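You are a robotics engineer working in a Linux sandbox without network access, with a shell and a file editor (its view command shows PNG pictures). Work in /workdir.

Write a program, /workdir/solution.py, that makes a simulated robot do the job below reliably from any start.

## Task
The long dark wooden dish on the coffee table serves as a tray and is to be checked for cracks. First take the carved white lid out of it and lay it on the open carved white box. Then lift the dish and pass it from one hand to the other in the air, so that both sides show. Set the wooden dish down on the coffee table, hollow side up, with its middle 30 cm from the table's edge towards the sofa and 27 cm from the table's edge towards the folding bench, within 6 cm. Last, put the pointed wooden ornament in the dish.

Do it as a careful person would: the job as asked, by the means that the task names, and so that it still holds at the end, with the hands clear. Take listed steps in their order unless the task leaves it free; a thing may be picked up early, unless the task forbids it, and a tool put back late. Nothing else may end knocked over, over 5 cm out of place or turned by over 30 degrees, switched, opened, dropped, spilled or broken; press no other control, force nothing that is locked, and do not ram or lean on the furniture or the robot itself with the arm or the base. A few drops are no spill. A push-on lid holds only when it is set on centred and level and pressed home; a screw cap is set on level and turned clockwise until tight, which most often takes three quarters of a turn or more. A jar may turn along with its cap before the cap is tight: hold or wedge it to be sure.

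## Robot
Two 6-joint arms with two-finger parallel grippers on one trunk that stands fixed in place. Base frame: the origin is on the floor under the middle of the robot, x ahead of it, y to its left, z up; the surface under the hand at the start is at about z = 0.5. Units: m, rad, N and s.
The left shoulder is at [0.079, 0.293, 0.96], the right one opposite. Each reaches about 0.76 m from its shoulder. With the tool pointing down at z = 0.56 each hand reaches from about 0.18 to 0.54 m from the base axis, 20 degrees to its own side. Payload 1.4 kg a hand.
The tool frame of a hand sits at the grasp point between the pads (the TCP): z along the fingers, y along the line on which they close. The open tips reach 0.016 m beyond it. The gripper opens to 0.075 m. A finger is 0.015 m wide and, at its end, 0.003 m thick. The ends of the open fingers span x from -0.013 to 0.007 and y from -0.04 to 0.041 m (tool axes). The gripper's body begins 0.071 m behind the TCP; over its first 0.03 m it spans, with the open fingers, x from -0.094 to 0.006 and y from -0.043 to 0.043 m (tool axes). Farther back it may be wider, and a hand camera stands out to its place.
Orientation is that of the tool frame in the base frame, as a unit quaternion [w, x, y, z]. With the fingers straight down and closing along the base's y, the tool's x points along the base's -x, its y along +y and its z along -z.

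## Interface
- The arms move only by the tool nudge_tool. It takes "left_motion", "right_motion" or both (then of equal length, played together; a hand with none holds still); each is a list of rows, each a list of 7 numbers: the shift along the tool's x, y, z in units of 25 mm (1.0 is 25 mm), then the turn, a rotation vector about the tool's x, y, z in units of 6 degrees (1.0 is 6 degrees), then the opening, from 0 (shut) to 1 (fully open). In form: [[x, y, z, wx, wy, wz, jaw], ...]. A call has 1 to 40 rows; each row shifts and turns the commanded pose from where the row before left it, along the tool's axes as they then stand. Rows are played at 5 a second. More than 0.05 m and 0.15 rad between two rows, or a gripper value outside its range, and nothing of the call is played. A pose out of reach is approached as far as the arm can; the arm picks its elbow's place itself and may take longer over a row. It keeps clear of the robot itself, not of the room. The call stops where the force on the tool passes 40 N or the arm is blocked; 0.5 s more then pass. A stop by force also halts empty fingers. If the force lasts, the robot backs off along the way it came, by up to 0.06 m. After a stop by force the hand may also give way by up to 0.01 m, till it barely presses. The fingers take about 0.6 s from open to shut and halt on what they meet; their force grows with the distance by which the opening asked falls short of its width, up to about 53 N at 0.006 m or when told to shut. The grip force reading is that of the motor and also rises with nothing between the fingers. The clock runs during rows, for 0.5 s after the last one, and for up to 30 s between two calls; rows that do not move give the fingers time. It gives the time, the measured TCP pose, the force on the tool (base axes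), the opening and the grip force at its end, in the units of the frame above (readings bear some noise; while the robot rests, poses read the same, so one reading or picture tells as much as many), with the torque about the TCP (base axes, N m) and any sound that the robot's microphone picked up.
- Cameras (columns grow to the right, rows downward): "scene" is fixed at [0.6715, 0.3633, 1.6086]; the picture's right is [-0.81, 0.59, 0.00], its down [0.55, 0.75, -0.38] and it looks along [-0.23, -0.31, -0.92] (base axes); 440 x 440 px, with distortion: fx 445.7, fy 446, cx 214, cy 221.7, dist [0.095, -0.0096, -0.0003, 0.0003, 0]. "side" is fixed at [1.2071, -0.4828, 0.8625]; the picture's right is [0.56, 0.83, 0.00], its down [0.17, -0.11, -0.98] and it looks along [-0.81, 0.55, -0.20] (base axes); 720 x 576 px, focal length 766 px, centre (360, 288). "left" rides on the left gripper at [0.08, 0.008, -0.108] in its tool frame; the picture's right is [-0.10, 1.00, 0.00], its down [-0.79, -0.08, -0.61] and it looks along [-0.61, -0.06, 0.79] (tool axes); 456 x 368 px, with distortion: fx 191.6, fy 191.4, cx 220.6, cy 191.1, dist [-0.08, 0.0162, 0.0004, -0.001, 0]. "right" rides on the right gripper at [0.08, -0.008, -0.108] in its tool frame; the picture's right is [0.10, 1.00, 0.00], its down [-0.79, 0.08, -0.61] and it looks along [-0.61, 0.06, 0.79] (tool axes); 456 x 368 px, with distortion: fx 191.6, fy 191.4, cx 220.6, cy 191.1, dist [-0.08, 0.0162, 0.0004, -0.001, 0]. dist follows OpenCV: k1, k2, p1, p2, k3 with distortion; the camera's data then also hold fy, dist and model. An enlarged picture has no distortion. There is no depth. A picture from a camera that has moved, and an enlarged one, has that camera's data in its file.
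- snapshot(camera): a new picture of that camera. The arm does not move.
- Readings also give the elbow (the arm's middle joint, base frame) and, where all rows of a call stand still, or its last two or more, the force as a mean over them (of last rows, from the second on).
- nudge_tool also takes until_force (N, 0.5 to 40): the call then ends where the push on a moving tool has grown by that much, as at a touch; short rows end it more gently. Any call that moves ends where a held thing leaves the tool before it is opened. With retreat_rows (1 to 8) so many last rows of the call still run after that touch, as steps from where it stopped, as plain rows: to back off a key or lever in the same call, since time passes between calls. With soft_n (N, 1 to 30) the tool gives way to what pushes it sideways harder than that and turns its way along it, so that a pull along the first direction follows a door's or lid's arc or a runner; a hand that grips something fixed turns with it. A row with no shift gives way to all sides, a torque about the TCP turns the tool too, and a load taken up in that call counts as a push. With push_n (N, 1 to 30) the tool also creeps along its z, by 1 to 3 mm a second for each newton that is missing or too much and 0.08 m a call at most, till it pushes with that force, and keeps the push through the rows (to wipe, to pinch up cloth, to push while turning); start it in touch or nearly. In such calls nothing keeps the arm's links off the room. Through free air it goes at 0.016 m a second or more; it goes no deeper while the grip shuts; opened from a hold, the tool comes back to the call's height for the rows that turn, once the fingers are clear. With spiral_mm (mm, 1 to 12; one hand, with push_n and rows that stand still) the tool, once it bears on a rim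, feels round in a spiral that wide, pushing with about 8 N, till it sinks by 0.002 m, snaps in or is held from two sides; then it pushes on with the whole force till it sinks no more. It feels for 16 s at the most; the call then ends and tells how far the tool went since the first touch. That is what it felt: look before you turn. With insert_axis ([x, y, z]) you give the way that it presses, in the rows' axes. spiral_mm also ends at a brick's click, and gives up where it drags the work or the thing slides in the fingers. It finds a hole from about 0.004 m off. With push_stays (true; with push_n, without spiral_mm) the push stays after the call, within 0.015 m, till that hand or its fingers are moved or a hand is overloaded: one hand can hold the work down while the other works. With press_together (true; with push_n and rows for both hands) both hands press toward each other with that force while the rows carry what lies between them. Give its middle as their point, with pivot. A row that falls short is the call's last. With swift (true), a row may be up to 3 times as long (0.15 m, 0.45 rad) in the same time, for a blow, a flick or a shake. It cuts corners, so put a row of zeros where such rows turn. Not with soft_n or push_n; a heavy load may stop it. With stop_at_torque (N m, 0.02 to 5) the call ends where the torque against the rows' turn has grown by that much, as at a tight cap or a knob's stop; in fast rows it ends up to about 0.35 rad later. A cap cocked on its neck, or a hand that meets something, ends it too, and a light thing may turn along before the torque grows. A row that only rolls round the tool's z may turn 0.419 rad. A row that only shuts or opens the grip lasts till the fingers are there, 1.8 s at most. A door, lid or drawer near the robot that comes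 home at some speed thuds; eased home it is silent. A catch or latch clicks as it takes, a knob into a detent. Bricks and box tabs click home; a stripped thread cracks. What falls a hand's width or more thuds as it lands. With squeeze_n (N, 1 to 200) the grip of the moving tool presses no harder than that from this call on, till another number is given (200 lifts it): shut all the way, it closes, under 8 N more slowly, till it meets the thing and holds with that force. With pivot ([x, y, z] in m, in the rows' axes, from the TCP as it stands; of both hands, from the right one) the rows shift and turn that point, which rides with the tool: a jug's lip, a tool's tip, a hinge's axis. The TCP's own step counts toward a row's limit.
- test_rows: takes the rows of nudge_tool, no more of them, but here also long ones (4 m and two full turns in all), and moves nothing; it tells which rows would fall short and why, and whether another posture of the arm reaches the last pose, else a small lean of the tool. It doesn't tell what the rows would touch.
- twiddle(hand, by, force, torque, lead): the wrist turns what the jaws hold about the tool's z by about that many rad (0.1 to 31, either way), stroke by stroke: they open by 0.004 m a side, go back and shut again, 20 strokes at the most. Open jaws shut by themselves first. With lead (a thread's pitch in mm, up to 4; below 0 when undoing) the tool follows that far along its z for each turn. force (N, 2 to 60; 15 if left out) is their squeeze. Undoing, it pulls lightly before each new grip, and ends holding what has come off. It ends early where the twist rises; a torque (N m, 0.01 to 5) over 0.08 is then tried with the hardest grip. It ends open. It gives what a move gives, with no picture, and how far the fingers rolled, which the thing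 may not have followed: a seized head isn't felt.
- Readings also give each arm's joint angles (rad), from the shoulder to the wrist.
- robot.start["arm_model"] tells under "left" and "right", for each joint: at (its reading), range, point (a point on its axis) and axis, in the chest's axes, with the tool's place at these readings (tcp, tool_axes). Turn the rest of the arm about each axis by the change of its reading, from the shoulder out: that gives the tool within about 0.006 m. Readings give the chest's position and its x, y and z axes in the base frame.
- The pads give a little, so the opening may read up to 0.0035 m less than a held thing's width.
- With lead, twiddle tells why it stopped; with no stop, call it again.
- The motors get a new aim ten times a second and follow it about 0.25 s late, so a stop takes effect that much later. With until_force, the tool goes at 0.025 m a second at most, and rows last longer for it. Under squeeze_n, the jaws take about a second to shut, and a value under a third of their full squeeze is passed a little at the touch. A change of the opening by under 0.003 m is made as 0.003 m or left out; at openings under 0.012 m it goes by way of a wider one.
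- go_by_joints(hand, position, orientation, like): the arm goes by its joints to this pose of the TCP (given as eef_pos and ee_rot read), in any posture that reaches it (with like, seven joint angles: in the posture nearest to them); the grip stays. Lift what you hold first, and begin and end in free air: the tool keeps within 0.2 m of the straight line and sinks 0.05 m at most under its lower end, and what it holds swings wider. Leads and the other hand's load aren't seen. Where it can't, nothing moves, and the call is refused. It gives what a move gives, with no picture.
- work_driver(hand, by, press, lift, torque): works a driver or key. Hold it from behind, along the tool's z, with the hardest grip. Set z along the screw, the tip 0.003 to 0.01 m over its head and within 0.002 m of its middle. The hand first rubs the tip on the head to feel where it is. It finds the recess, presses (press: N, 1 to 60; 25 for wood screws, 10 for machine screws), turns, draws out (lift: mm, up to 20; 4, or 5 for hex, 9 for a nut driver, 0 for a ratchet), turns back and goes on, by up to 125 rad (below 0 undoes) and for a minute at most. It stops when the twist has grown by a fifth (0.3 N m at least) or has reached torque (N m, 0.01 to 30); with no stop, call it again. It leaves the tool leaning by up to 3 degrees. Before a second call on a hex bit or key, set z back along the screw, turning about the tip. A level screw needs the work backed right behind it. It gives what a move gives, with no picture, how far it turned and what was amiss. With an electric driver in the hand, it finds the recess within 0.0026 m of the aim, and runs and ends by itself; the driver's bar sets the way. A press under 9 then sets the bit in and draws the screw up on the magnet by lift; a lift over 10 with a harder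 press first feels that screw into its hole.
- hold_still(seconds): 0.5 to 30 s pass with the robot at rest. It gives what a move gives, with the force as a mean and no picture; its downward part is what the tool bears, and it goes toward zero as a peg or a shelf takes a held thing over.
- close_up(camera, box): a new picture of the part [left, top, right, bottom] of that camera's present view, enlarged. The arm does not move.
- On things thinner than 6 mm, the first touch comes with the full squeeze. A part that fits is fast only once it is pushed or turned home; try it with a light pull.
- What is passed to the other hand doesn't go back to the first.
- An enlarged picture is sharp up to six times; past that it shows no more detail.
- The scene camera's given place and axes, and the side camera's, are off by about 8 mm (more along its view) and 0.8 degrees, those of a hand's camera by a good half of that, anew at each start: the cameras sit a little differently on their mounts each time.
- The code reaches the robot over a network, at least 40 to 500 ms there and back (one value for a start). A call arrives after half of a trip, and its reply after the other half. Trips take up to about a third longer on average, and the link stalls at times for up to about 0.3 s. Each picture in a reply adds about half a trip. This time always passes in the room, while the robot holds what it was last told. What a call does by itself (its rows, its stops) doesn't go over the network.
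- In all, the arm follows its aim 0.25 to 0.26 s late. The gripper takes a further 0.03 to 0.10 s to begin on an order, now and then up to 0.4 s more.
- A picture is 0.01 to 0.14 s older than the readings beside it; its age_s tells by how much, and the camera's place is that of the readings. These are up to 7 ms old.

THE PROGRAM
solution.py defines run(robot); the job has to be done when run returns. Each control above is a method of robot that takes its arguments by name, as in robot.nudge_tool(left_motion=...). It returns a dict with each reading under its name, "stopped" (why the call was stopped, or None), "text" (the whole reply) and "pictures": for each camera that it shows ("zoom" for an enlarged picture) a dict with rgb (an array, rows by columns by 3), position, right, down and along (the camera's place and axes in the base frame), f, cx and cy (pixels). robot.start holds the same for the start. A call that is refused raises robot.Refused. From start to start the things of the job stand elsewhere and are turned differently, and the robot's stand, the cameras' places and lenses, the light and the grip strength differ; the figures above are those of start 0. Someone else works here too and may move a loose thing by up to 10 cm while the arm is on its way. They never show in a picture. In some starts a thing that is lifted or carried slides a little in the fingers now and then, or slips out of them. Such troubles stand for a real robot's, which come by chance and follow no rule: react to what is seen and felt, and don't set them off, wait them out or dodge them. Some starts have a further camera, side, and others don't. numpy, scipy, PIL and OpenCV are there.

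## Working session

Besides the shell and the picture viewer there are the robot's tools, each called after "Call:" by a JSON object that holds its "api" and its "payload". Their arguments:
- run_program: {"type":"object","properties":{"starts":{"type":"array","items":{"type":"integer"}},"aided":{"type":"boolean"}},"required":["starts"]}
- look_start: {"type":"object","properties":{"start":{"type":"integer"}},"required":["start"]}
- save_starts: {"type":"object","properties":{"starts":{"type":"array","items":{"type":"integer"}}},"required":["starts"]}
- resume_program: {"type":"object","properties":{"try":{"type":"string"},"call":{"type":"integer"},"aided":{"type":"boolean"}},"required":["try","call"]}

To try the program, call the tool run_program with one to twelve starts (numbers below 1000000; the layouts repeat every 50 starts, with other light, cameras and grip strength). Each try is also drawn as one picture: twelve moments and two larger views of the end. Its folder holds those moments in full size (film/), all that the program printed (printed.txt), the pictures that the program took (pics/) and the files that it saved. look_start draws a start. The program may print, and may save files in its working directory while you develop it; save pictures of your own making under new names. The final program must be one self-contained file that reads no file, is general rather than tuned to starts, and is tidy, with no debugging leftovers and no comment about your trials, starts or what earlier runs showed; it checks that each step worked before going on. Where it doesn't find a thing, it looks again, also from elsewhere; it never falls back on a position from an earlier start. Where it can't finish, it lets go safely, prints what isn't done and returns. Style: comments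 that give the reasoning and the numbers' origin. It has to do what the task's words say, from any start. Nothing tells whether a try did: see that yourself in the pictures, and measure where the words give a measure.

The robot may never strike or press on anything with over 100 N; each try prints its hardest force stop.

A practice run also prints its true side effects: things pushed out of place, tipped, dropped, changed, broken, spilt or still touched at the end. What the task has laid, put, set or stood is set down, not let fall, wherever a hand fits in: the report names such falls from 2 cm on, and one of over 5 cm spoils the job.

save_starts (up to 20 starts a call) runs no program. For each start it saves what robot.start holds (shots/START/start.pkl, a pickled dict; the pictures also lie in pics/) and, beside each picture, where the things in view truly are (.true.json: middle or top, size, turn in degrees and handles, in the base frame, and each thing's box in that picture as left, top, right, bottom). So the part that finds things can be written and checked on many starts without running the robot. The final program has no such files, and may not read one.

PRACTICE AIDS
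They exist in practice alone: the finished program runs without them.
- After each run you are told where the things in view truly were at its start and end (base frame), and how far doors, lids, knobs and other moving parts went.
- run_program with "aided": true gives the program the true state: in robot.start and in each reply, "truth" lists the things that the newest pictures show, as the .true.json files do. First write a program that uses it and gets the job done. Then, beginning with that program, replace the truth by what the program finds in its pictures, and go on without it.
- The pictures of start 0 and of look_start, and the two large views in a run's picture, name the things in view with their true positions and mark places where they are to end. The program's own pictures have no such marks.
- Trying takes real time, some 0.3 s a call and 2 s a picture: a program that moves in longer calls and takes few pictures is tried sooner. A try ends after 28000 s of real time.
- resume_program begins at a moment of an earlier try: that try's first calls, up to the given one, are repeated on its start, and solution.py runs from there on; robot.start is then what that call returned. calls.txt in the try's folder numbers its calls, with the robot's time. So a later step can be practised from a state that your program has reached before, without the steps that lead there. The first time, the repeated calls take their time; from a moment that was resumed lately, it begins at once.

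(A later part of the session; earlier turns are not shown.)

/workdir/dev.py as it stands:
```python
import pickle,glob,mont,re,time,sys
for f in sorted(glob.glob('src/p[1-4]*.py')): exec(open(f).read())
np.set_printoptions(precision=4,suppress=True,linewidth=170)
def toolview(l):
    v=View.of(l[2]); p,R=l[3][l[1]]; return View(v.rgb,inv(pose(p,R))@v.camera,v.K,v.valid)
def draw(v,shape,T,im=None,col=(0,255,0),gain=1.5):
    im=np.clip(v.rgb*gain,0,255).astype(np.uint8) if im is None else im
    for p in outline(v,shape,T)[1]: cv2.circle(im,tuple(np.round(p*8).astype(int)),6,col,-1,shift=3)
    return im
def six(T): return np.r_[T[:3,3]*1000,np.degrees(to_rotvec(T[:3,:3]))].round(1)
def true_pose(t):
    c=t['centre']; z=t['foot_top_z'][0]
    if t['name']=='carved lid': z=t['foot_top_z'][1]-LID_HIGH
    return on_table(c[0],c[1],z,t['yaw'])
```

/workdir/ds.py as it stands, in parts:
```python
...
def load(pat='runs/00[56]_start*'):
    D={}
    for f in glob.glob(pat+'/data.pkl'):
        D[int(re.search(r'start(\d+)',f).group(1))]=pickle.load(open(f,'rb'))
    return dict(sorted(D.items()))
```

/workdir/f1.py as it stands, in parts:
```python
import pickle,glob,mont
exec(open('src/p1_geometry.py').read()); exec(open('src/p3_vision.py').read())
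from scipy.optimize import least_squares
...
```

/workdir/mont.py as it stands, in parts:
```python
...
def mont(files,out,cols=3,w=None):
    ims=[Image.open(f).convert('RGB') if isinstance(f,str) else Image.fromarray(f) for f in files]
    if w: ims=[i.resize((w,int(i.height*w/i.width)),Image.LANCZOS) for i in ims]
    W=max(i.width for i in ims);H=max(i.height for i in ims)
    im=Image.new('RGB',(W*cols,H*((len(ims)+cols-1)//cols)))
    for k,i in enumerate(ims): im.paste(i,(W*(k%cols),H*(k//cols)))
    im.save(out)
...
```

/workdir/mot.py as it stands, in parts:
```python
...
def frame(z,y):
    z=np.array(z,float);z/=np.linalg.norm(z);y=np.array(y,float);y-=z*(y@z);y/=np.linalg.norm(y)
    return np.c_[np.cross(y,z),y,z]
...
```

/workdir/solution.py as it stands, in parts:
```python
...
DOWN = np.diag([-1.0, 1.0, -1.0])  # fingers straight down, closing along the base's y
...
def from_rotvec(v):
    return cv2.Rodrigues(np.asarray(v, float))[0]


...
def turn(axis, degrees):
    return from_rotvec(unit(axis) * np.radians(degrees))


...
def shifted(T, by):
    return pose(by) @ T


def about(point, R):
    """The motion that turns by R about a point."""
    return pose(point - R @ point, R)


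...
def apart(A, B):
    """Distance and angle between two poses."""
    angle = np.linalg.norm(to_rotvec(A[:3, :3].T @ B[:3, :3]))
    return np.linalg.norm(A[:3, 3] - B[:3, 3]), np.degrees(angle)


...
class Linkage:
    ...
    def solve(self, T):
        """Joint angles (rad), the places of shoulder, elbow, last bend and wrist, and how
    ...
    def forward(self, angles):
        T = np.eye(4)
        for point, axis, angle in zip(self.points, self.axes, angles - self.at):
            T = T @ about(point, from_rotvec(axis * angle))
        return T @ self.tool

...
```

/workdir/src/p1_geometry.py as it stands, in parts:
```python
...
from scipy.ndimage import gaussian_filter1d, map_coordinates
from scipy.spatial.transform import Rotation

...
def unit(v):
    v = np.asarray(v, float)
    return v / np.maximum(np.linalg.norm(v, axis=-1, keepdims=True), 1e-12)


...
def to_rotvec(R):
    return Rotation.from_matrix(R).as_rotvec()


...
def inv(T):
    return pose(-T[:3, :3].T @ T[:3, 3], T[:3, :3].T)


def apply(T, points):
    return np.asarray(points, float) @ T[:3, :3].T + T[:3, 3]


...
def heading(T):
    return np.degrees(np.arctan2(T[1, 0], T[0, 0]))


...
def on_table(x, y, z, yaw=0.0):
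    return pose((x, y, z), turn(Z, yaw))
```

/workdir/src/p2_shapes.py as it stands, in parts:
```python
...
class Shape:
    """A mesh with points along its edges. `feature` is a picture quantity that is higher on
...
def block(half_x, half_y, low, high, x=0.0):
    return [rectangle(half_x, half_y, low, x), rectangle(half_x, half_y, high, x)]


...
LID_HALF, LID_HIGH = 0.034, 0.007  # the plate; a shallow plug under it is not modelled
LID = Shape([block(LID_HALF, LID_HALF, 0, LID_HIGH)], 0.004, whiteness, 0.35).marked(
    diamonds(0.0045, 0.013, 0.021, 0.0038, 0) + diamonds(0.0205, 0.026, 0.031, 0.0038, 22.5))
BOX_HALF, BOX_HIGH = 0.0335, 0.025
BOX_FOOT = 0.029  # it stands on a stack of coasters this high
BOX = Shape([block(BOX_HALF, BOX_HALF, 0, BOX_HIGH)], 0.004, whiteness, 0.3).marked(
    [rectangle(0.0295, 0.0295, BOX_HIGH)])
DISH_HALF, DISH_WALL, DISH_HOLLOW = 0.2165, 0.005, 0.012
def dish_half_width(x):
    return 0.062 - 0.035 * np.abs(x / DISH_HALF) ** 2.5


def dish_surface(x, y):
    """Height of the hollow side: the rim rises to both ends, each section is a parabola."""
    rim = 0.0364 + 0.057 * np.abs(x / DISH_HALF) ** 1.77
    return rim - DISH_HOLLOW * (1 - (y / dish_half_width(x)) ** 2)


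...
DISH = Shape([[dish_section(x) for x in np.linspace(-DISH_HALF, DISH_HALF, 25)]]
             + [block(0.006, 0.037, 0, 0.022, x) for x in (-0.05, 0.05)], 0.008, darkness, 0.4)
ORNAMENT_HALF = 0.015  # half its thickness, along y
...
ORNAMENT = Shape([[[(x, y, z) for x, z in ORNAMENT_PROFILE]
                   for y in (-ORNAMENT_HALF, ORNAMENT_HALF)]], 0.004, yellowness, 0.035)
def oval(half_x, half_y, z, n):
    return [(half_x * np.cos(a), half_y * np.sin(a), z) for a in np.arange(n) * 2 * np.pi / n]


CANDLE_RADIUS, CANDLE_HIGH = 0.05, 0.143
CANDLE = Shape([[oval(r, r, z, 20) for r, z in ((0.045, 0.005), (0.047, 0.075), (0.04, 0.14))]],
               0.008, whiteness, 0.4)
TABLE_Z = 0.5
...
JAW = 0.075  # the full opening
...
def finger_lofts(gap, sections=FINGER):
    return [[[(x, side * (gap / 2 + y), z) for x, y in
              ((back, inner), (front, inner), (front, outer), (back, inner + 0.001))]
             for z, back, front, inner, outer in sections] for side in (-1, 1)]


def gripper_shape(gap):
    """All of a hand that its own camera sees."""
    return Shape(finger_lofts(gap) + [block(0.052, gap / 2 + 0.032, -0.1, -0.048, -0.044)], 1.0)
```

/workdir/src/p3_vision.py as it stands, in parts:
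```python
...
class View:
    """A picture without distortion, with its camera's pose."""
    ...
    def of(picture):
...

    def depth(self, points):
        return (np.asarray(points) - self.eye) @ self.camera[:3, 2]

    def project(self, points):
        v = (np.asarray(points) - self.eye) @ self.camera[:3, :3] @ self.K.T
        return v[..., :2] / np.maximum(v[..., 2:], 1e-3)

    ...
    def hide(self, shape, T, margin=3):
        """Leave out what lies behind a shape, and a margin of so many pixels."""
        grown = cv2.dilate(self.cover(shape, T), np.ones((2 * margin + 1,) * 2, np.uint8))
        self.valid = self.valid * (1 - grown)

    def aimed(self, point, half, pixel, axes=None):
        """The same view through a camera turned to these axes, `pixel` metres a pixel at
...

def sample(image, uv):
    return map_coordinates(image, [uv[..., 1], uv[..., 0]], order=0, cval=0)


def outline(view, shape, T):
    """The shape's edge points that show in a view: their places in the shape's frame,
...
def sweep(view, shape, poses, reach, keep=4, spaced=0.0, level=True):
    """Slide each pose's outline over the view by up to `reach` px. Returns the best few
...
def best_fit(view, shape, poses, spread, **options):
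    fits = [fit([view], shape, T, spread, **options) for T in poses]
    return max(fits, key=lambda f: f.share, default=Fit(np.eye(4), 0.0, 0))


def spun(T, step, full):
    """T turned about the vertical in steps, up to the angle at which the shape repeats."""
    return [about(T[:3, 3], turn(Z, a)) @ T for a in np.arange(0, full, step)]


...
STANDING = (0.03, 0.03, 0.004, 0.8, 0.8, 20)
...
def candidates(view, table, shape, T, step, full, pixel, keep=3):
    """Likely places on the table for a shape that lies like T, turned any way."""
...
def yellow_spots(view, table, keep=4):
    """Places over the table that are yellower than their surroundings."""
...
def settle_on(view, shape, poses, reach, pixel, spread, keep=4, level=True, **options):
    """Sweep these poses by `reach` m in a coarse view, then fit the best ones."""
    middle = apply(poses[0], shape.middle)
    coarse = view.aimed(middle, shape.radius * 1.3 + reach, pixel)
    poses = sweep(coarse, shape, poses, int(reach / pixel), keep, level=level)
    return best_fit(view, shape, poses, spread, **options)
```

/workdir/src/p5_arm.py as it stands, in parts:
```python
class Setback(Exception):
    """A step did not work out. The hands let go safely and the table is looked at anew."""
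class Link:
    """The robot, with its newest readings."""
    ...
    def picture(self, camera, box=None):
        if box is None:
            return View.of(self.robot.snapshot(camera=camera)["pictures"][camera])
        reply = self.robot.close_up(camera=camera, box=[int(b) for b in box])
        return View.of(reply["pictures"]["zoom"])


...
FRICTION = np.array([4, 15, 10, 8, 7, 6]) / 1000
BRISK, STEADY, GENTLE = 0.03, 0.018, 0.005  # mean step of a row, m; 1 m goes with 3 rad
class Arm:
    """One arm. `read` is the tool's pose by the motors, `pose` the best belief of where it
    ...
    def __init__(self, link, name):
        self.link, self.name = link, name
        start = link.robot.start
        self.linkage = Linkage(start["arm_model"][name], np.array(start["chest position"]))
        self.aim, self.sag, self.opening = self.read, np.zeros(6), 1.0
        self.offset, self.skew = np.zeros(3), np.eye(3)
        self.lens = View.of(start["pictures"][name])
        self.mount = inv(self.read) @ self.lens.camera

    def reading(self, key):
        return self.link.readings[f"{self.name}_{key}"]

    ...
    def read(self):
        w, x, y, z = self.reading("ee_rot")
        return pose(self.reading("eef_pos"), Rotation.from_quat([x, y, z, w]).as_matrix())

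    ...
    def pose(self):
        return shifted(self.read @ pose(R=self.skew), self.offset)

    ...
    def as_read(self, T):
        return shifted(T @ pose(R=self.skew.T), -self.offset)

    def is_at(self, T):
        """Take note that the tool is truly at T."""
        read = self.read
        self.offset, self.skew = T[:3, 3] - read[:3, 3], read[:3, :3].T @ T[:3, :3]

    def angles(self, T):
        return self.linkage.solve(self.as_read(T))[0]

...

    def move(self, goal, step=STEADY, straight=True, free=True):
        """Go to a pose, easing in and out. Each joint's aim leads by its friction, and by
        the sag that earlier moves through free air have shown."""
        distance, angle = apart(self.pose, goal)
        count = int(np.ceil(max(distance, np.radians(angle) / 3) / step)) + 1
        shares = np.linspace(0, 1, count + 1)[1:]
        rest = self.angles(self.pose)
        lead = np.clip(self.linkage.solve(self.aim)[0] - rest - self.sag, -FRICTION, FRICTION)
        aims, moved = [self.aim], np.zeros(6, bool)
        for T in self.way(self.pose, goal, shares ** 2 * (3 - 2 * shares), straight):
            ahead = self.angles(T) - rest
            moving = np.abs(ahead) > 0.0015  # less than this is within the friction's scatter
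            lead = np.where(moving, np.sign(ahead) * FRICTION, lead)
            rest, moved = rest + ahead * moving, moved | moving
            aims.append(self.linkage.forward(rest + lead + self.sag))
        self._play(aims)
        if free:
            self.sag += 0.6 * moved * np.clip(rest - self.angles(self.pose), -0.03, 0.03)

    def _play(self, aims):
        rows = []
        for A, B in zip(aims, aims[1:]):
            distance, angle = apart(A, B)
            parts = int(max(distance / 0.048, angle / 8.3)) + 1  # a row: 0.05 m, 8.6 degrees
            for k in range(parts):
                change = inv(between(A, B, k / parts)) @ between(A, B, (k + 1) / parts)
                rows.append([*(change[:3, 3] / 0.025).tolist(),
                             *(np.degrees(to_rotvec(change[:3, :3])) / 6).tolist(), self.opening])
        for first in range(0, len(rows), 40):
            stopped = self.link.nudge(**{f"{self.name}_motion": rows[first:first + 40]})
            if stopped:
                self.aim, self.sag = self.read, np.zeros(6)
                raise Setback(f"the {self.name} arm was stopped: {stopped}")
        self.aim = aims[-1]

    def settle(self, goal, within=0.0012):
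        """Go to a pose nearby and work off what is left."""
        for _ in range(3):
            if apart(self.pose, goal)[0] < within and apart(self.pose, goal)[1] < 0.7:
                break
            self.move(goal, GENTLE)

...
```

Call:
{"api": "run_program", "payload": {"starts": [0]}}

```text
start 0: the program ran to its end; ended at 53 s after 38 calls; force stops 0; side effects: none; picture: runs/010_start0/film.png
truly, at the start (base frame, m): carved lid middle [0.545, -0.125, 0.535], turned -90.0 degrees; carved box middle [0.445, 0.101, 0.541], turned -79.0 degrees; wooden dish middle [0.545, -0.125, 0.546], turned -120.0 degrees; coffee table top [0.47, 0.38, 0.5], turned -90.0 degrees; wooden ornament middle [0.682, 0.157, 0.571], turned 158.0 degrees; glass lid middle [0.414, -0.03, 0.628], turned -90.0 degrees; jar candle middle [0.414, -0.03, 0.562], turned 148.0 degrees; glass coaster middle [0.447, 0.101, 0.526], turned -80.0 degrees; glass coaster middle [0.447, 0.102, 0.521], turned -81.0 degrees; glass coaster middle [0.447, 0.101, 0.516], turned -80.0 degrees; glass coaster middle [0.447, 0.102, 0.511], turned -82.0 degrees; coaster stand middle [0.447, 0.102, 0.523], turned -81.0 degrees
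truly, at the end (base frame, m): carved lid middle [0.545, -0.125, 0.535], turned -90.0 degrees; carved box middle [0.445, 0.101, 0.541], turned -79.0 degrees; wooden dish middle [0.545, -0.125, 0.546], turned -120.0 degrees; coffee table top [0.47, 0.38, 0.5], turned -90.0 degrees; wooden ornament middle [0.682, 0.157, 0.571], turned 158.0 degrees; glass lid middle [0.414, -0.03, 0.628], turned -90.0 degrees; jar candle middle [0.414, -0.03, 0.562], turned 148.0 degrees; glass coaster middle [0.447, 0.101, 0.526], turned -80.0 degrees; glass coaster middle [0.447, 0.102, 0.521], turned -81.0 degrees; glass coaster middle [0.447, 0.101, 0.516], turned -80.0 degrees; glass coaster middle [0.447, 0.102, 0.511], turned -82.0 degrees; coaster stand middle [0.447, 0.102, 0.523], turned -81.0 degrees
```

```bash
cd /workdir; cat runs/010*/dbg.txt; cat > t6.py <<'EOF'
from dev import *
ims=[]
for z,T,full in pickle.load(open(glob.glob('runs/010*/log.pkl')[0],'rb')):
    v=View.of(full); n=v.aimed(apply(T,[-0.02,0,-0.12]),0.18,0.0006); im=np.clip(n.rgb*1.8,0,255).astype(np.uint8)
    for ax in (0,1):
        for a in np.arange(-0.1,0.101,0.02):
            for zz in np.arange(-0.26,0.021,0.02):
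                p=np.array([-0.044*ax,0,zz]); p[ax]=a
                if (ax==0)==(abs(T[:3,0]@v.camera[:3,2])<0.7): cv2.circle(im,tuple(n.project(apply(T,p)).astype(int)),2,(255,0,0) if abs(a)<1e-6 or abs(zz)<1e-6 else (0,255,0),-1)
    ims.append(im)
mont.mont(ims,'v/a.png',2)
EOF
python t6.py
```

```text
[-3.7 -1.6 -1.8] 0.6 -> [1.4 0.2 1.8] 3.1 [-0. -2.  2. -3. -2. -3.]
[ 0.7  1.4 -0.2] 0.5 -> [-5.6  0.1 -0.3] 3.3 [ 0. -0. -6. -2. -0. -3.]
[7.  1.6 4.4] 1.1 -> [-4.8 -0.1 -2.8] 3.6 [-0.  0. -1. -2. -1. -3.]
[-3.2 -0.4 -2.9] 0.8 -> [2.2 2.6 2.5] 3.0 [-2. -5. -0. -6. -1. -1.]
[ 1.1 -0.5  1.2] 0.5 -> [3.2 0.8 0.2] 3.1 [-0. -2.  1.  3. -1. -1.]
[0.2 0.3 0.1] 0.4 -> [0.2 0.3 0.1] 0.0 [-1. -2.  1.  3. -1. -5.]
[-1.7 -0.2 -0.5] 0.3 -> [-0.4  0.2 -0.5] 1.0 [-2. -3.  1.  4.  1. -7.]
[-1.3 -1.1 -1.5] 0.9 -> [-3.3 -3.6 -3.3] 3.4 [ 1. -5.  1. -1. -2. -4.]
[0.  1.2 1.3] 0.3 -> [ 0.  -0.2 -0.5] 1.0 [-0. -4.  2. -3. -2. -3.]
[-0.2 -0.4  0. ] 0.4 -> [-0.2 -0.4  0. ] 0.0 [ 1. -5.  4. -7.  1. -2.]
[-3.1  0.5 -0.8] 0.4 -> [ 1.2 -2.   1.5] 3.1 [ 2. -3.  6. -9.  1. -1.]
```

View /workdir/v/a.png

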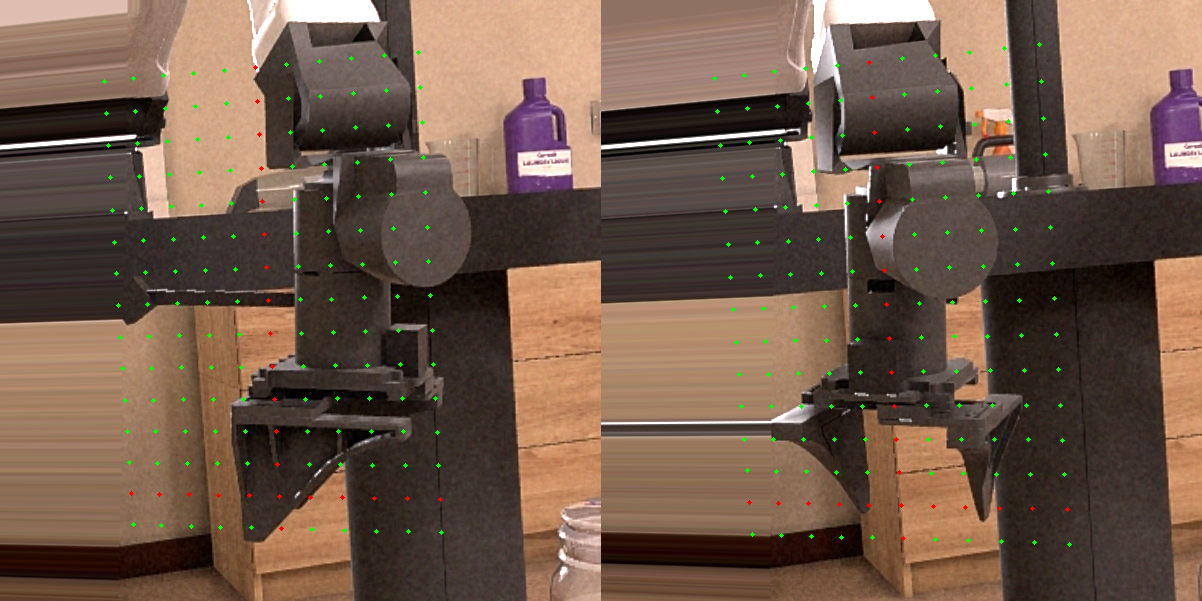

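```bash
cd /workdir; python - <<'EOF'
s=open('src/p5_arm.py').read()
a=s.index('    def move(self'); b=s.index('    def _play')
s=s[:a]+'''    def move(self, goal, step=STEADY, straight=True, boldness=1.0):
        """Go to a pose, easing in and out, with each joint's aim leading by its friction.
        Any trailing beyond the friction comes from a load, and the aim keeps that too."""
        distance, angle = apart(self.pose, goal)
        count = int(np.ceil(max(distance, np.radians(angle) / 3) / step)) + 1
        shares = np.linspace(0, 1, count + 1)[1:]
        rest = self.angles(self.pose)
        lead = np.clip(self.linkage.solve(self.aim)[0] - rest, -FRICTION, FRICTION)
        aims = [self.linkage.forward(rest + lead)]
        for T in self.way(self.pose, goal, shares ** 2 * (3 - 2 * shares), straight):
            ahead = self.angles(T) - rest
            way = np.sign(ahead) * (np.abs(ahead) > FRICTION / 6)  # less is within its scatter
            lead = np.where(way, way * np.maximum(way * lead, boldness * FRICTION), lead)
            rest = rest + ahead * np.abs(way)
            aims.append(self.linkage.forward(rest + lead))
        self._play(aims)

'''+s[b:]
s=s.replace("self.aim, self.sag, self.opening = self.read, np.zeros(6), 1.0","self.aim, self.opening = self.read, 1.0").replace("self.aim, self.sag = self.read, np.zeros(6)","self.aim = self.read")
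s=s.replace("self.move(goal, GENTLE)","self.move(goal, GENTLE, boldness=0.6)")
open('src/p5_arm.py','w').write(s)
EOF
cat > e4.py <<'EOF'
def run(robot):
    link=Link(robot); a=Arm(link,'right'); f=open('dbg.txt','w')
    def go(T,*x,**k):
        a.move(T,*x,**k); s=''
        for i in range(4):
            s+=f'{((a.pose[:3,3]-T[:3,3])*1000).round(1)}'.ljust(18)
            if apart(a.pose,T)[0]<0.0012 or i==3: break
            a.move(T,GENTLE,boldness=0.6)
        print(s,file=f)
    T0=pose((0.52,-0.2,0.72),turn(Y,-25)@DOWN); go(T0)
    rng=np.random.default_rng(0)
    for i in range(10):
        go(shifted(about(T0[:3,3],from_rotvec(rng.normal(0,.03,3)))@T0,rng.normal(0,.004 if i>5 else 0.02,3)),GENTLE,boldness=0.9)
    for i in range(4):
        go(shifted(T0,-0.015*Z*i),GENTLE,boldness=0.9)
EOF
cat src/p[1-5]* e4.py > solution.py
```

```text
(no output)
```

Call:
{"api": "run_program", "payload": {"starts": [0,13]}}

```text
start 0: the program ran to its end; ended at 66 s after 49 calls; force stops 0; side effects: none; picture: runs/011_start0/film.png
truly, at the start (base frame, m): carved lid middle [0.545, -0.125, 0.535], turned -90.0 degrees; carved box middle [0.445, 0.101, 0.541], turned -79.0 degrees; wooden dish middle [0.545, -0.125, 0.546], turned -120.0 degrees; coffee table top [0.47, 0.38, 0.5], turned -90.0 degrees; wooden ornament middle [0.682, 0.157, 0.571], turned 158.0 degrees; glass lid middle [0.414, -0.03, 0.628], turned -90.0 degrees; jar candle middle [0.414, -0.03, 0.562], turned 148.0 degrees; glass coaster middle [0.447, 0.101, 0.526], turned -80.0 degrees; glass coaster middle [0.447, 0.102, 0.521], turned -81.0 degrees; glass coaster middle [0.447, 0.101, 0.516], turned -80.0 degrees; glass coaster middle [0.447, 0.102,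 0.511], turned -82.0 degrees; coaster stand middle [0.447, 0.102, 0.523], turned -81.0 degrees
truly, at the end (base frame, m): carved lid middle [0.545, -0.125, 0.535], turned -90.0 degrees; carved box middle [0.445, 0.101, 0.541], turned -79.0 degrees; wooden dish middle [0.545, -0.125, 0.546], turned -120.0 degrees; coffee table top [0.47, 0.38, 0.5], turned -90.0 degrees; wooden ornament middle [0.682, 0.157, 0.571], turned 158.0 degrees; glass lid middle [0.414, -0.03, 0.628], turned -90.0 degrees; jar candle middle [0.414, -0.03, 0.562], turned 148.0 degrees; glass coaster middle [0.447, 0.101, 0.526], turned -80.0 degrees; glass coaster middle [0.447, 0.102, 0.521], turned -81.0 degrees; glass coaster middle [0.447, 0.101, 0.516], turned -80.0 degrees; glass coaster middle [0.447, 0.102, 0.511], turned -82.0 degrees; coaster stand middle [0.447, 0.102, 0.523], turned -81.0 degrees

start 13: the program ran to its end; ended at 61 s after 42 calls; force stops 0; side effects: none; picture: runs/011_start13/film.png
truly, at the start (base frame, m): carved lid middle [0.495, -0.175, 0.535], turned -90.0 degrees; carved box middle [0.395, 0.051, 0.541], turned -79.0 degrees; wooden dish middle [0.495, -0.175, 0.546], turned -120.0 degrees; coffee table top [0.42, 0.33, 0.5], turned -90.0 degrees; wooden ornament middle [0.506, 0.231, 0.571], turned -80.0 degrees; glass lid middle [0.364, -0.08, 0.628], turned -90.0 degrees; glass coaster middle [0.397, 0.051, 0.526], turned -80.0 degrees; glass coaster middle [0.397, 0.052, 0.521], turned -81.0 degrees; glass coaster middle [0.397, 0.051, 0.516], turned -80.0 degrees; glass coaster middle [0.397, 0.052, 0.511], turned -82.0 degrees; coaster stand middle [0.397, 0.052, 0.523], turned -81.0 degrees; jar candle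 middle [0.364, -0.08, 0.562], turned 148.0 degrees
truly, at the end (base frame, m): carved lid middle [0.495, -0.175, 0.535], turned -90.0 degrees; carved box middle [0.395, 0.051, 0.541], turned -79.0 degrees; wooden dish middle [0.495, -0.175, 0.546], turned -120.0 degrees; coffee table top [0.42, 0.33, 0.5], turned -90.0 degrees; wooden ornament middle [0.506, 0.231, 0.571], turned -80.0 degrees; glass lid middle [0.364, -0.08, 0.628], turned -90.0 degrees; jar candle middle [0.364, -0.08, 0.562], turned 148.0 degrees; glass coaster middle [0.397, 0.051, 0.526], turned -80.0 degrees; glass coaster middle [0.397, 0.052, 0.521], turned -81.0 degrees; glass coaster middle [0.397, 0.051, 0.516], turned -80.0 degrees; glass coaster middle [0.397, 0.052, 0.511], turned -82.0 degrees; coaster stand middle [0.397, 0.052, 0.523], turned -81.0 degrees
```

```bash
cd /workdir; cat runs/011*/dbg.txt
```

```text
[ 1.3 -0.2 -0.4]  [ 2.5 -0.5  0. ]  [-4.3 -0.1 -4.4]  [-2.6 -1.4 -1.1]  
[ 0.6 -0.5  1.1]  [-0.2  1.   0.3]  
[-0.3 -0.4 -0.5]  
[1.5 1.  1.7]     [-0.4  0.1  0. ]  
[1.  0.4 2. ]     [ 1.4 -0.4  1.5]  [-2.  -0.1 -1.4]  [ 0.1 -0.1 -0.3]  
[-2.  -0.9 -2.8]  [-1.6 -0.8 -0.3]  [ 1.  -0.6  1. ]  [0.5 0.8 0.9]     
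[0.6 0.  1.7]     [-0.1  0.9  1.2]  [-1.7 -0.8 -3.1]  [-2.7  0.2 -2.1]  
[-1.8 -0.6 -2.8]  [-1.8 -0.4 -1.7]  [1.2 0.4 1.7]     [0.6 0.  1.2]     
[-2.   0.6 -0.7]  [ 0.4 -0.1  1.3]  [2.5 1.1 1.5]     [1.4 0.7 1.3]     
[-2.5  0.   1. ]  [ 1.3 -0.4  1.2]  [-0.7  0.3 -0.4]  
[2.  0.4 1.3]     [-1.6 -0.9 -1.4]  [-1.6  0.  -0.5]  [ 0.1 -1.   0.1]  
[-3.6 -0.7 -2.4]  [-3.3  0.5 -1.6]  [2.4 0.3 2.1]     [-0.8  0.2 -0.7]  
[1.2 1.8 2.4]     [ 1.3 -0.8 -0.5]  [-2.  -0.9 -1.4]  [ 0.9  1.6 -0.7]  
[ 0.3 -1.5 -0.7]  [-0.7  0.6 -1.1]  [-0.2  0.2 -1.6]  [-0.8  0.5 -1. ]  
[0.  0.3 0.2]     
[-1.3 -0.3 -1.2]  [3.4 0.5 1.1]     [3.8 1.5 1.5]     [-4.2 -1.7 -3.6]  
[-2.4 -0.5 -1.4]  [1.7 0.5 1.2]     [-0.5 -0.3  0.5]  
[-1.7 -0.5 -2.5]  [-0.8  0.7  0.2]  
[2.1 0.9 1.5]     [ 0.9 -0.6  1.1]  [-0.2 -0.4 -0.5]  
[0.6 0.3 1.2]     [0.5 0.3 0.9]     
[-1.2 -0.9 -1.8]  [-0.4  1.4  0.3]  [1.5 0.3 1.6]     [-1.7  0.7 -0.1]  
[2.5 1.2 2.8]     [2.2 0.5 1.8]     [-1.  -1.  -0.9]  [-1.9 -0.6 -1.2]  
[-0.8 -1.3 -0.2]  [-0.2  0.   0. ]  
[-2.2  1.4 -2.3]  [ 0.6 -0.4  1.5]  [ 1.4 -0.2  1.3]  [0.7 0.9 1.3]     
[0.7 0.3 0.6]     
[ 0.  -0.1  0.6]  
[-0.7 -0.9 -1.3]  [-0.3  0.8  0.3]  
[0.9 0.3 1. ]     [0.6 1.1 0.1]     [-1.2 -0.7 -0.9]  [0.1 0.4 0. ]     
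[3.2 0.6 2.7]     [-1.9  0.1 -2. ]  [-3.5 -0.9 -3.4]  [ 0.5 -1.2 -0.5]  
[ 0.4  1.4 -0.6]  [ 0.1 -0.2 -0.7]  
```

```bash
cd /workdir
python - <<'EOF'
s=open('src/p5_arm.py').read()
a=s.index('    def settle(self')
s=s[:a]+'''    def settle(self, goal):
        """Go to a pose nearby. The joints stick and slip, so a move lands within about
        2 mm, 1 mm across the fingers; one that lands worse is corrected."""
        self.move(goal, GENTLE, boldness=0.9)
        for _ in range(4):
            if np.all(np.abs(apply(inv(goal), self.pose[:3, 3])) < (0.002, 0.0012, 0.002)):
                break
            self.move(goal, GENTLE, boldness=0.6)

    def grip(self, gap):
        self.opening = float(np.clip(gap / JAW, 0, 1))
        self._play([self.aim, self.aim])

    def body(self, T, gap):
        """Points on the hand and arm with the tool at T, and the radius around each."""
        _, elbow, knuckle, wrist = self.linkage.solve(self.as_read(T))[1] + self.offset
        links = np.vstack([np.linspace(elbow, knuckle, 6), wrist])
        hand = apply(T, hand_points(round(gap, 2)))
        return np.vstack([hand, links]), np.r_[np.zeros(len(hand)), np.full(6, 0.045), 0.07]

    def look(self, point=None, half=0.0):
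        """A view from the hand without its own fingers, enlarged to `half` m round a point."""
        camera = self.pose @ self.mount
        box = None if point is None else frame_on(View(self.lens.rgb, camera, self.lens.K), point, half)
        view = self.link.picture(self.name, box).placed(camera)
        view.hide(gripper_shape(self.gap), self.pose, int(view.K[0, 0] / 70))
        return view

    def find_camera(self):
        """The camera sits some mm off its stated place. Its view of the open fingers over
        the plain floor tells where it is from them, which is all that a grasp needs."""
        view = View(self.lens.rgb, self.mount, self.lens.K)
        view = self.link.picture(self.name, frame_on(view, np.zeros(3), 0.065)).placed(self.mount)
        view.hide(Shape([block(0.052, 0.1, -0.1, -0.05, -0.044)], 1.0), np.eye(4))
        fingers = Shape(finger_lofts(self.gap), 0.002, greyness, 0.2)
        found = best_fit(view, fingers, sweep(view, fingers, [np.eye(4)], 32, level=False),
                         (0.004,) * 3 + (0.45,) * 3, pivot=view.eye, prior=np.eye(4), spans=(8, 6, 4, 3))
        say(self.name, "fingers", six(found.T), f"{found.share:.2f}", found.count)  #DBG
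        show(view, fingers, found.T, "fingers")  #DBG
        if found.share > 0.4:
            self.mount = inv(found.T) @ self.mount
'''
open('src/p5_arm.py','w').write(s)
s=open('src/p3_vision.py').read()
s=s.replace('''    def depth(self, points):''','''    def placed(self, camera):
        return View(self.rgb, camera, self.K, self.valid)

    def depth(self, points):''')
s=s.replace('''def sample(image''','''def frame_on(view, point, half):
    """The box of pixels, shaped like the picture, that shows `half` m round a point."""
    size = np.array(view.valid.shape[::-1])
    share = np.clip(2 * half * view.K[0, 0] / max(view.depth(point), 0.05) / size.min(), 1 / 6, 1)
    corner = np.clip(view.project(point) - share * size / 2, 0, size * (1 - share))
    return [int(v) for v in (*corner, *(corner + share * size))]


def sample(image''')
open('src/p3_vision.py','w').write(s)
s=open('src/p5_arm.py').read().replace("box=[int(b) for b in box]","box=box"); open('src/p5_arm.py','w').write(s)
s=open('src/p2_shapes.py').read()
s+='''

@lru_cache(maxsize=None)
def hand_points(gap):
    """Points over a hand: fingers, their bases, the body, its barrel, and the camera."""
    barrel = [np.add(oval(0.03, 0.03, z, 8), (-0.044, 0, 0)) for z in (-0.195, -0.08)]
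    shape = Shape(finger_lofts(gap) + [block(0.05, gap / 2 + 0.032, -0.06, -0.046, -0.041),
                                       block(0.05, 0.043, -0.101, -0.06, -0.044), barrel,
                                       block(0.016, 0.022, -0.13, -0.105, 0.085)], 0.03)
    return np.vstack([shape.corners, shape.points])
'''
open('src/p2_shapes.py','w').write(s)
s=open('src/p1_geometry.py').read()
s='from functools import lru_cache\nfrom itertools import product\n\n'+s.replace("from scipy.spatial.transform","from scipy.spatial import cKDTree\nfrom scipy.spatial.transform")
open('src/p1_geometry.py','w').write(s)
EOF
cat > src/p6_room.py <<'EOF'


# --------------------------------------------------------------------------------------
# What is on the table, as the fixed camera sees it.
# --------------------------------------------------------------------------------------

def outside_block(own, half_x, half_y, high):
    beyond = np.abs(own - (0, 0, high / 2)) - (half_x, half_y, high / 2)
    return np.linalg.norm(np.maximum(beyond, 0), axis=1) + np.minimum(beyond.max(axis=1), 0)


def outside_dish(own):
    x = np.clip(own[:, 0], -DISH_HALF, DISH_HALF)
    y = np.clip(own[:, 1], -dish_half_width(x), dish_half_width(x))
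    nearest = np.column_stack([x, y, dish_surface(x, y) - DISH_WALL / 2])
    return np.minimum(np.linalg.norm(own - nearest, axis=1) - DISH_WALL / 2,
                      outside_block(own, 0.056, 0.037, 0.02))


# How far points, given in a thing's frame, are from it.
OUTSIDE = {
    "candle": lambda own: np.maximum(np.hypot(own[:, 0], own[:, 1]) - CANDLE_RADIUS, own[:, 2] - CANDLE_HIGH),
    "box": lambda own: np.minimum(outside_block(own + BOX_FOOT * Z, 0.053, 0.053, 0.047),
                                  outside_block(own, BOX_HALF, BOX_HALF, BOX_HIGH + LID_HIGH)),
    "dish": outside_dish,
    "ornament": lambda own: outside_block(own, 0.036, ORNAMENT_HALF, 0.142),
}


def levelled(T, z):
    return on_table(T[0, 3], T[1, 3], z, heading(T))


class Room:
    """The poses of the things. They count in the fixed camera's frame, which is up to
    25 mm off the robot's; each arm learns its own offset from what its camera sees."""

    def __init__(self, link):
        self.link, self.things = link, {}
        self.table = self.whole = None
        self.correction = np.eye(4)

    def clearance(self, points, radii=0.0, skip=()):
        gaps = [OUTSIDE[name](apply(inv(T), points)) for name, T in self.things.items()
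                if name in OUTSIDE and name not in skip]
        if "table" not in skip:
            gaps.append(points[:, 2] - TABLE_Z)
        return np.min(np.min(gaps, axis=0) - radii)

    def look(self, point=None, half=0.0):
        view = self.link.picture("scene", None if point is None else frame_on(self.whole, point, half))
        return view.placed(self.correction @ view.camera)

    def find_table(self):
        view = self.look()
        found = find_table(view)
        say("table", six(found.T), f"{found.share:.2f}")  #DBG
        if found.share < 0.3:
            raise Setback("the table is not found")
        # The top is level and its height is known, which corrects the camera's place.
        self.table = levelled(found.T, TABLE_Z)
        self.correction = self.table @ inv(found.T)

    def survey(self):
        if self.table is None:
            self.find_table()
        self.whole, self.things = self.look(), {}
        self._find_candle()
        self._find("dish", DISH, 0.0, 5, 180, 0.005, 0.5)
        self._find("box", BOX, BOX_FOOT, 10, 90, 0.0025, 0.6)
        self._find("lid", LID, LID_IN_DISH, 10, 90, 0.0025, 0.6)
        self._find_ornament()
        say_room(self)  #DBG

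    def _find(self, name, shape, height, step, full, pixel, enough):
        """Try the likely places one by one in an enlarged picture."""
        for T in candidates(self.whole, self.table, shape, on_table(0, 0, TABLE_Z + height), step, full, pixel):
            view = self.look(apply(T, shape.middle), shape.radius + 0.04)
            poses = [T] if shape is DISH else spun(T, step, full)
            found = settle_on(view, shape, poses, 0.015, pixel / 2, STANDING)
            say(" ", name, six(found.T), f"{found.share:.2f}")  #DBG
            if found.share > enough:
                self.things[name] = levelled(found.T, TABLE_Z + height)
                return

    def _find_candle(self):
        poses = candidates(self.whole, self.table, CANDLE, on_table(0, 0, TABLE_Z), 90, 90, 0.004, 4)
        found = best_fit(self.whole, CANDLE, poses, STANDING, spans=(3, 2, 2))
        say("  candle", six(found.T), f"{found.share:.2f}")  #DBG
        self.things["candle"] = levelled(found.T, TABLE_Z)

    def _find_ornament(self):
        for spot in yellow_spots(self.whole, self.table):
            if np.linalg.norm((spot - self.things["candle"][:3, 3])[:2]) < 0.07:
                continue
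            view = self.look(spot, 0.13)
            poses = spun(on_table(*spot[:2], TABLE_Z), 10, 360)
            found = settle_on(view, ORNAMENT, poses, 0.05, 0.0015, STANDING, keep=6)
            say("  ornament", six(found.T), f"{found.share:.2f}")  #DBG
            if found.share > 0.4:
                self.things["ornament"] = levelled(found.T, TABLE_Z)
                return
EOF
python - <<'EOF'
s=open('/workdir/src/p2_shapes.py').read()
s=s.replace("LID = Shape(","LID_IN_DISH = 0.033  # height of the plate's underside over the table\nLID = Shape(",1)
open('/workdir/src/p2_shapes.py','w').write(s)
EOF
cat > src/p7_job.py <<'EOF'


# --------------------------------------------------------------------------------------
# The job.
# --------------------------------------------------------------------------------------

def backed(T, by):
    """A tool pose drawn back along its fingers."""
    return T @ pose((0, 0, -by))


class Hands:
    """Both arms, and moves that keep them clear of the things on the table."""

    def __init__(self, robot):
        self.link = Link(robot)
        self.room = Room(self.link)
        self.left, self.right = Arm(self.link, "left"), Arm(self.link, "right")

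    def comfort(self, arm, T, gap=JAW, skip=(), load=None):
        """How well a pose suits, 1 being ample: 0.25 rad from the limits, 30 mm from things."""
        ease = arm.ease(T) / 0.25
        if ease < 0.2:
            return ease - 1
        return min(1.0, ease, self.clearance(arm, T, gap, skip, load) / 0.03)

    def clearance(self, arm, T, gap, skip=(), load=None):
        """`load` holds points of what is carried, in the tool's frame."""
        least = self.room.clearance(*arm.body(T, gap), skip)
        return least if load is None else min(least, self.room.clearance(apply(T, load), 0.0, skip))

    def travel(self, arm, goal, load=None, skip=(), step=BRISK):
        """Go up, across and down, no higher than it takes to pass 40 mm from everything."""
        start, routes = arm.pose, []
        for up, down in sorted(product((0, 0.04, 0.08, 0.13, 0.19, 0.26), repeat=2), key=sum):
            a, b = shifted(start, up * Z), shifted(goal, down * Z)
            if min(arm.ease(a) if up else 1, arm.ease(b)) > 0.04:
                way = arm.way(a, b, np.linspace(0, 1, 15), straight=False)
                routes.append((min(self.clearance(arm, T, arm.gap, skip, load) for T in way), up, down, a, b))
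                if routes[-1][0] > 0.04:
                    break
        room, up, down, a, b = max(routes, key=lambda route: route[0], default=(-1,) * 5)
        say(arm.name, "travel", f"{room:.3f}", up, down)  #DBG
        if room < 0.012:
            raise Setback(f"the {arm.name} arm has no free way")
        if up:
            arm.move(a)
        arm.move(b, step, straight=False)
        if down:
            arm.move(goal)

    def park(self, arm):
        """Beside the table, where the arm hides nothing from the fixed camera."""
        side = 1 if arm is self.left else -1
        goal = pose((0.2, 0.55 * side, 0.88), turn(Z, 60 * side) @ turn(Y, 20) @ DOWN)
        goal = shifted(goal @ pose(R=arm.skew), arm.offset)
        if apart(arm.pose, goal)[0] > 0.03:
            self.travel(arm, goal)


FINGERTIP = np.array([0.0024, 0, 0.016])  # the middle of the fingers' ends, in the tool's frame


def lid_grip(quarter, tilt):
    """The tool in the lid's frame: across two edges, leaning about the line of closing, its
    tips 3 mm under the plate, which is half the way to the dish's floor."""
    R = turn(Z, 90 * quarter) @ turn(Y, -tilt) @ DOWN
    return pose(-0.003 * Z - R @ FINGERTIP, R)


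class Job(Hands):

    def sight_lid(self, arm, guess, reach, spread):
        view = arm.look(apply(guess, LID.middle), LID.radius + reach)
        towards = unit(guess[:3, 3] - view.eye)
        poses = [shifted(about(guess[:3, 3], turn(Z, a)) @ guess, towards * d)
                 for a in (-6, 0, 6) for d in (-0.4 * reach, 0, 0.4 * reach)]
        found = settle_on(view, LID, poses, reach, 0.0013, spread, level=False)
        say(arm.name, "lid seen", six(found.T), f"{found.share:.2f}", found.count)  #DBG
        show(view, LID, found.T, "lid")  #DBG
        return found

    def register(self, arm, name, found, enough):
        """Correct the arm's belief so that a thing which it sees is where it is known to be."""
        if found.share < enough:
            raise Setback(f"the {name} is not seen where it was")
        arm.is_at(self.room.things[name] @ inv(found.T) @ arm.pose)
        say("   offset", (arm.offset * 1000).round(1), "skew", six(pose(R=arm.skew))[3:])  #DBG

    def plan_lid(self):
        lid, seat = self.room.things["lid"], self.room.things["box"] @ pose(BOX_HIGH * Z)
        plans = []
        for arm, quarter, tilt in product((self.right, self.left), range(4), range(0, 46, 5)):
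            grip = lid_grip(quarter, tilt)
            pick = min(self.comfort(arm, shifted(lid @ grip, up * Z), skip=("dish", "table")) for up in (0, 0.08))
            for spin in range(4 if pick > 0 else 0):
                place = seat @ pose(R=turn(Z, 90 * spin))
                put = min(self.comfort(arm, shifted(place @ grip, up * Z), skip=("box",)) for up in (0, 0.04))
                plans.append((min(pick, put) - tilt / 300, arm, grip, spin, quarter, tilt))
        best = max(plans, key=lambda plan: plan[0], default=(-1,))
        if best[0] < 0:
            raise Setback("no hand reaches both lid and box")
        say("lid plan", best[1].name, best[0], best[3:])  #DBG
        return best[1:4]

    def lay_lid(self):
        things = self.room.things
        arm, grip, spin = self.plan_lid()
        grasp = things["lid"] @ grip
        arm.grip(JAW)
        self.travel(arm, shifted(grasp, 0.09 * Z))
        self.register(arm, "lid", self.sight_lid(arm, things["lid"], 0.05, (0.01,) * 3 + (4,) * 3), 0.6)
        arm.move(shifted(grasp, 0.04 * Z))
        self.register(arm, "lid", self.sight_lid(arm, things["lid"], 0.02, (0.005,) * 3 + (3,) * 3), 0.6)
        arm.settle(shifted(grasp, 0.018 * Z))
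        self.register(arm, "lid", self.sight_lid(arm, things["lid"], 0.015, (0.003,) * 3 + (2,) * 3), 0.6)
        arm.settle(shifted(grasp, 0.014 * Z))
        arm.move(grasp, GENTLE)
        say("at grasp", six(inv(grasp) @ arm.pose))  #DBG
        arm.grip(0)
        say("gap", arm.gap, arm.reading("grip_force"))  #DBG
        arm.move(shifted(grasp, 0.04 * Z), GENTLE)
        found = self.sight_lid(arm, arm.pose @ inv(grip), 0.012, (0.004,) * 3 + (3,) * 3)
        held = inv(arm.pose) @ found.T
        say("held", six(grip @ held))  #DBG
        seat = things["box"] @ pose(BOX_HIGH * Z, turn(Z, 90 * spin))
        self.travel(arm, shifted(seat @ inv(held), 0.05 * Z), apply(held, LID.corners))
        for up, reach in ((0.025, 0.025), (0.008, 0.012)):
            view = arm.look(apply(things["box"], BOX.middle), BOX.radius + 0.03)
            view.hide(LID, arm.pose @ held, 5)
            found = settle_on(view, BOX, [things["box"]], reach, 0.0013, (0.005,) * 3 + (2,) * 3, level=False)
            say(arm.name, "box seen", six(found.T), f"{found.share:.2f}", found.count)  #DBG
            show(view, BOX, found.T, "box")  #DBG
            self.register(arm, "box", found, 0.4)
            arm.settle(shifted(seat @ inv(held), up * Z))
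        arm.move(shifted(seat @ inv(held), -0.003 * Z), GENTLE)
        say("at seat", six(inv(seat) @ arm.pose @ held))  #DBG
        arm.grip(JAW)
        arm.move(shifted(arm.pose, 0.04 * Z), GENTLE)
        self.sight_lid(arm, seat, 0.015, (0.004,) * 3 + (3,) * 3)


def run(robot):
    job = Job(robot)
    for arm in (job.left, job.right):
        job.park(arm)
        arm.find_camera()
    job.room.survey()
    job.lay_lid()
    job.park(job.right)
EOF
cat > z_debug.py <<'EOF'


import pickle, traceback, os
np.set_printoptions(precision=4,suppress=True,linewidth=170)
DBG={'n':0,'truth':{},'dir':'.','t':0}
def say(*a): print(f"[{DBG['n']}]",*a,file=open(DBG['dir']+'/dbg.txt','a'))
def six(T): return np.r_[T[:3,3]*1000,np.degrees(to_rotvec(T[:3,:3]))].round(1)
def show(v,shape,T,tag):
    im=np.clip(v.rgb*(110/max(v.rgb.mean(),30))*(0.6+0.4*v.valid[...,None]),0,255).astype(np.uint8)
    for p in outline(v,shape,T)[1]: cv2.circle(im,tuple(int(a) for a in np.round(p*8)),7,(0,255,0),-1,shift=3)
    cv2.putText(im,f"{DBG['n']} {tag}",(4,16),0,0.55,(255,255,0),1)
    cv2.imwrite(f"{DBG['dir']}/d{DBG['n']:03d}_{tag}.jpg",im[...,::-1])
def say_room(room):
    say('room',*[f"{n} {(T[:3,3]*1000).round()} {heading(T):.0f} |" for n,T in room.things.items()])
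class Recorder:
    def __init__(s,robot): s.r=robot; s.start=robot.start; s.Refused=robot.Refused; s.log=[robot.start]
    def __getattr__(s,name):
        def call(**k):
            DBG['n']+=1
            r=getattr(s.r,name)(**k); s.log.append((name,k,r))
            for t in r.get('truth',[]): DBG['truth'][t['name']]=t
            if r.get('stopped'): say('STOPPED',r['stopped'])
            if 'sound' in r.get('text','').lower() or 'hear' in r.get('text','').lower(): say('TEXT',[l for l in r['text'].splitlines() if 'sound' in l.lower() or 'hear' in l.lower()])
            return r
        return call
_run=run
def run(robot):
    rec=Recorder(robot)
    try: _run(rec)
    except Exception: say(traceback.format_exc())
    say('end time',[l[2]['time'] for l in rec.log[1:] if 'time' in l[2]][-1:])
    if DBG['dir']=='.': pickle.dump(rec.log,open('rec.pkl','wb'))
EOF
cat > build.py <<'EOF'
import glob,sys
s=''.join(open(f).read() for f in sorted(glob.glob('src/p*.py')))
if len(sys.argv)>1:
    for f in sys.argv[2:]: s+='\n\n'+open(f).read()
    s+=open('z_debug.py').read()
else: s=''.join(l for l in s.splitlines(True) if not l.rstrip().endswith('#DBG'))
compile(s,'solution.py','exec'); open('solution.py','w').write(s)
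EOF
python build.py dev
```

```text
(no output)
```

Call:
{"api": "run_program", "payload": {"starts": [0]}}

```text
start 0: the program ran to its end; ended at 45 s after 35 calls; force stops 1, the hardest at 40 N; side effects: stone box lid is still touched; picture: runs/012_start0/film.png
truly, at the start (base frame, m): carved lid middle [0.545, -0.125, 0.535], turned -90.0 degrees; carved box middle [0.445, 0.101, 0.541], turned -79.0 degrees; wooden dish middle [0.545, -0.125, 0.546], turned -120.0 degrees; coffee table top [0.47, 0.38, 0.5], turned -90.0 degrees; wooden ornament middle [0.682, 0.157, 0.571], turned 158.0 degrees; glass lid middle [0.414, -0.03, 0.628], turned -90.0 degrees; jar candle middle [0.414, -0.03, 0.562], turned 148.0 degrees; glass coaster middle [0.447, 0.101, 0.526], turned -80.0 degrees; glass coaster middle [0.447, 0.102, 0.521], turned -81.0 degrees; glass coaster middle [0.447, 0.101, 0.516], turned -80.0 degrees; glass coaster middle [0.447, 0.102, 0.511], turned -82.0 degrees; coaster stand middle [0.447, 0.102, 0.523], turned -81.0 degrees
truly, at the end (base frame, m): carved lid middle [0.442, 0.083, 0.559], turned -80.0 degrees; carved box middle [0.445, 0.101, 0.541], turned -79.0 degrees; wooden dish middle [0.545, -0.125, 0.546], turned -120.0 degrees; coffee table top [0.47, 0.38, 0.5], turned -90.0 degrees; wooden ornament middle [0.682, 0.157, 0.571], turned 158.0 degrees; glass coaster middle [0.447, 0.101, 0.526], turned -80.0 degrees; glass coaster middle [0.447, 0.102, 0.521], turned -81.0 degrees; glass coaster middle [0.447, 0.101, 0.516], turned -80.0 degrees; glass coaster middle [0.447, 0.102, 0.511], turned -82.0 degrees; coaster stand middle [0.447, 0.102, 0.523], turned -81.0 degrees; jar candle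 middle [0.414, -0.03, 0.562], turned 148.0 degrees; glass lid middle [0.414, -0.03, 0.628], turned -90.0 degrees
```

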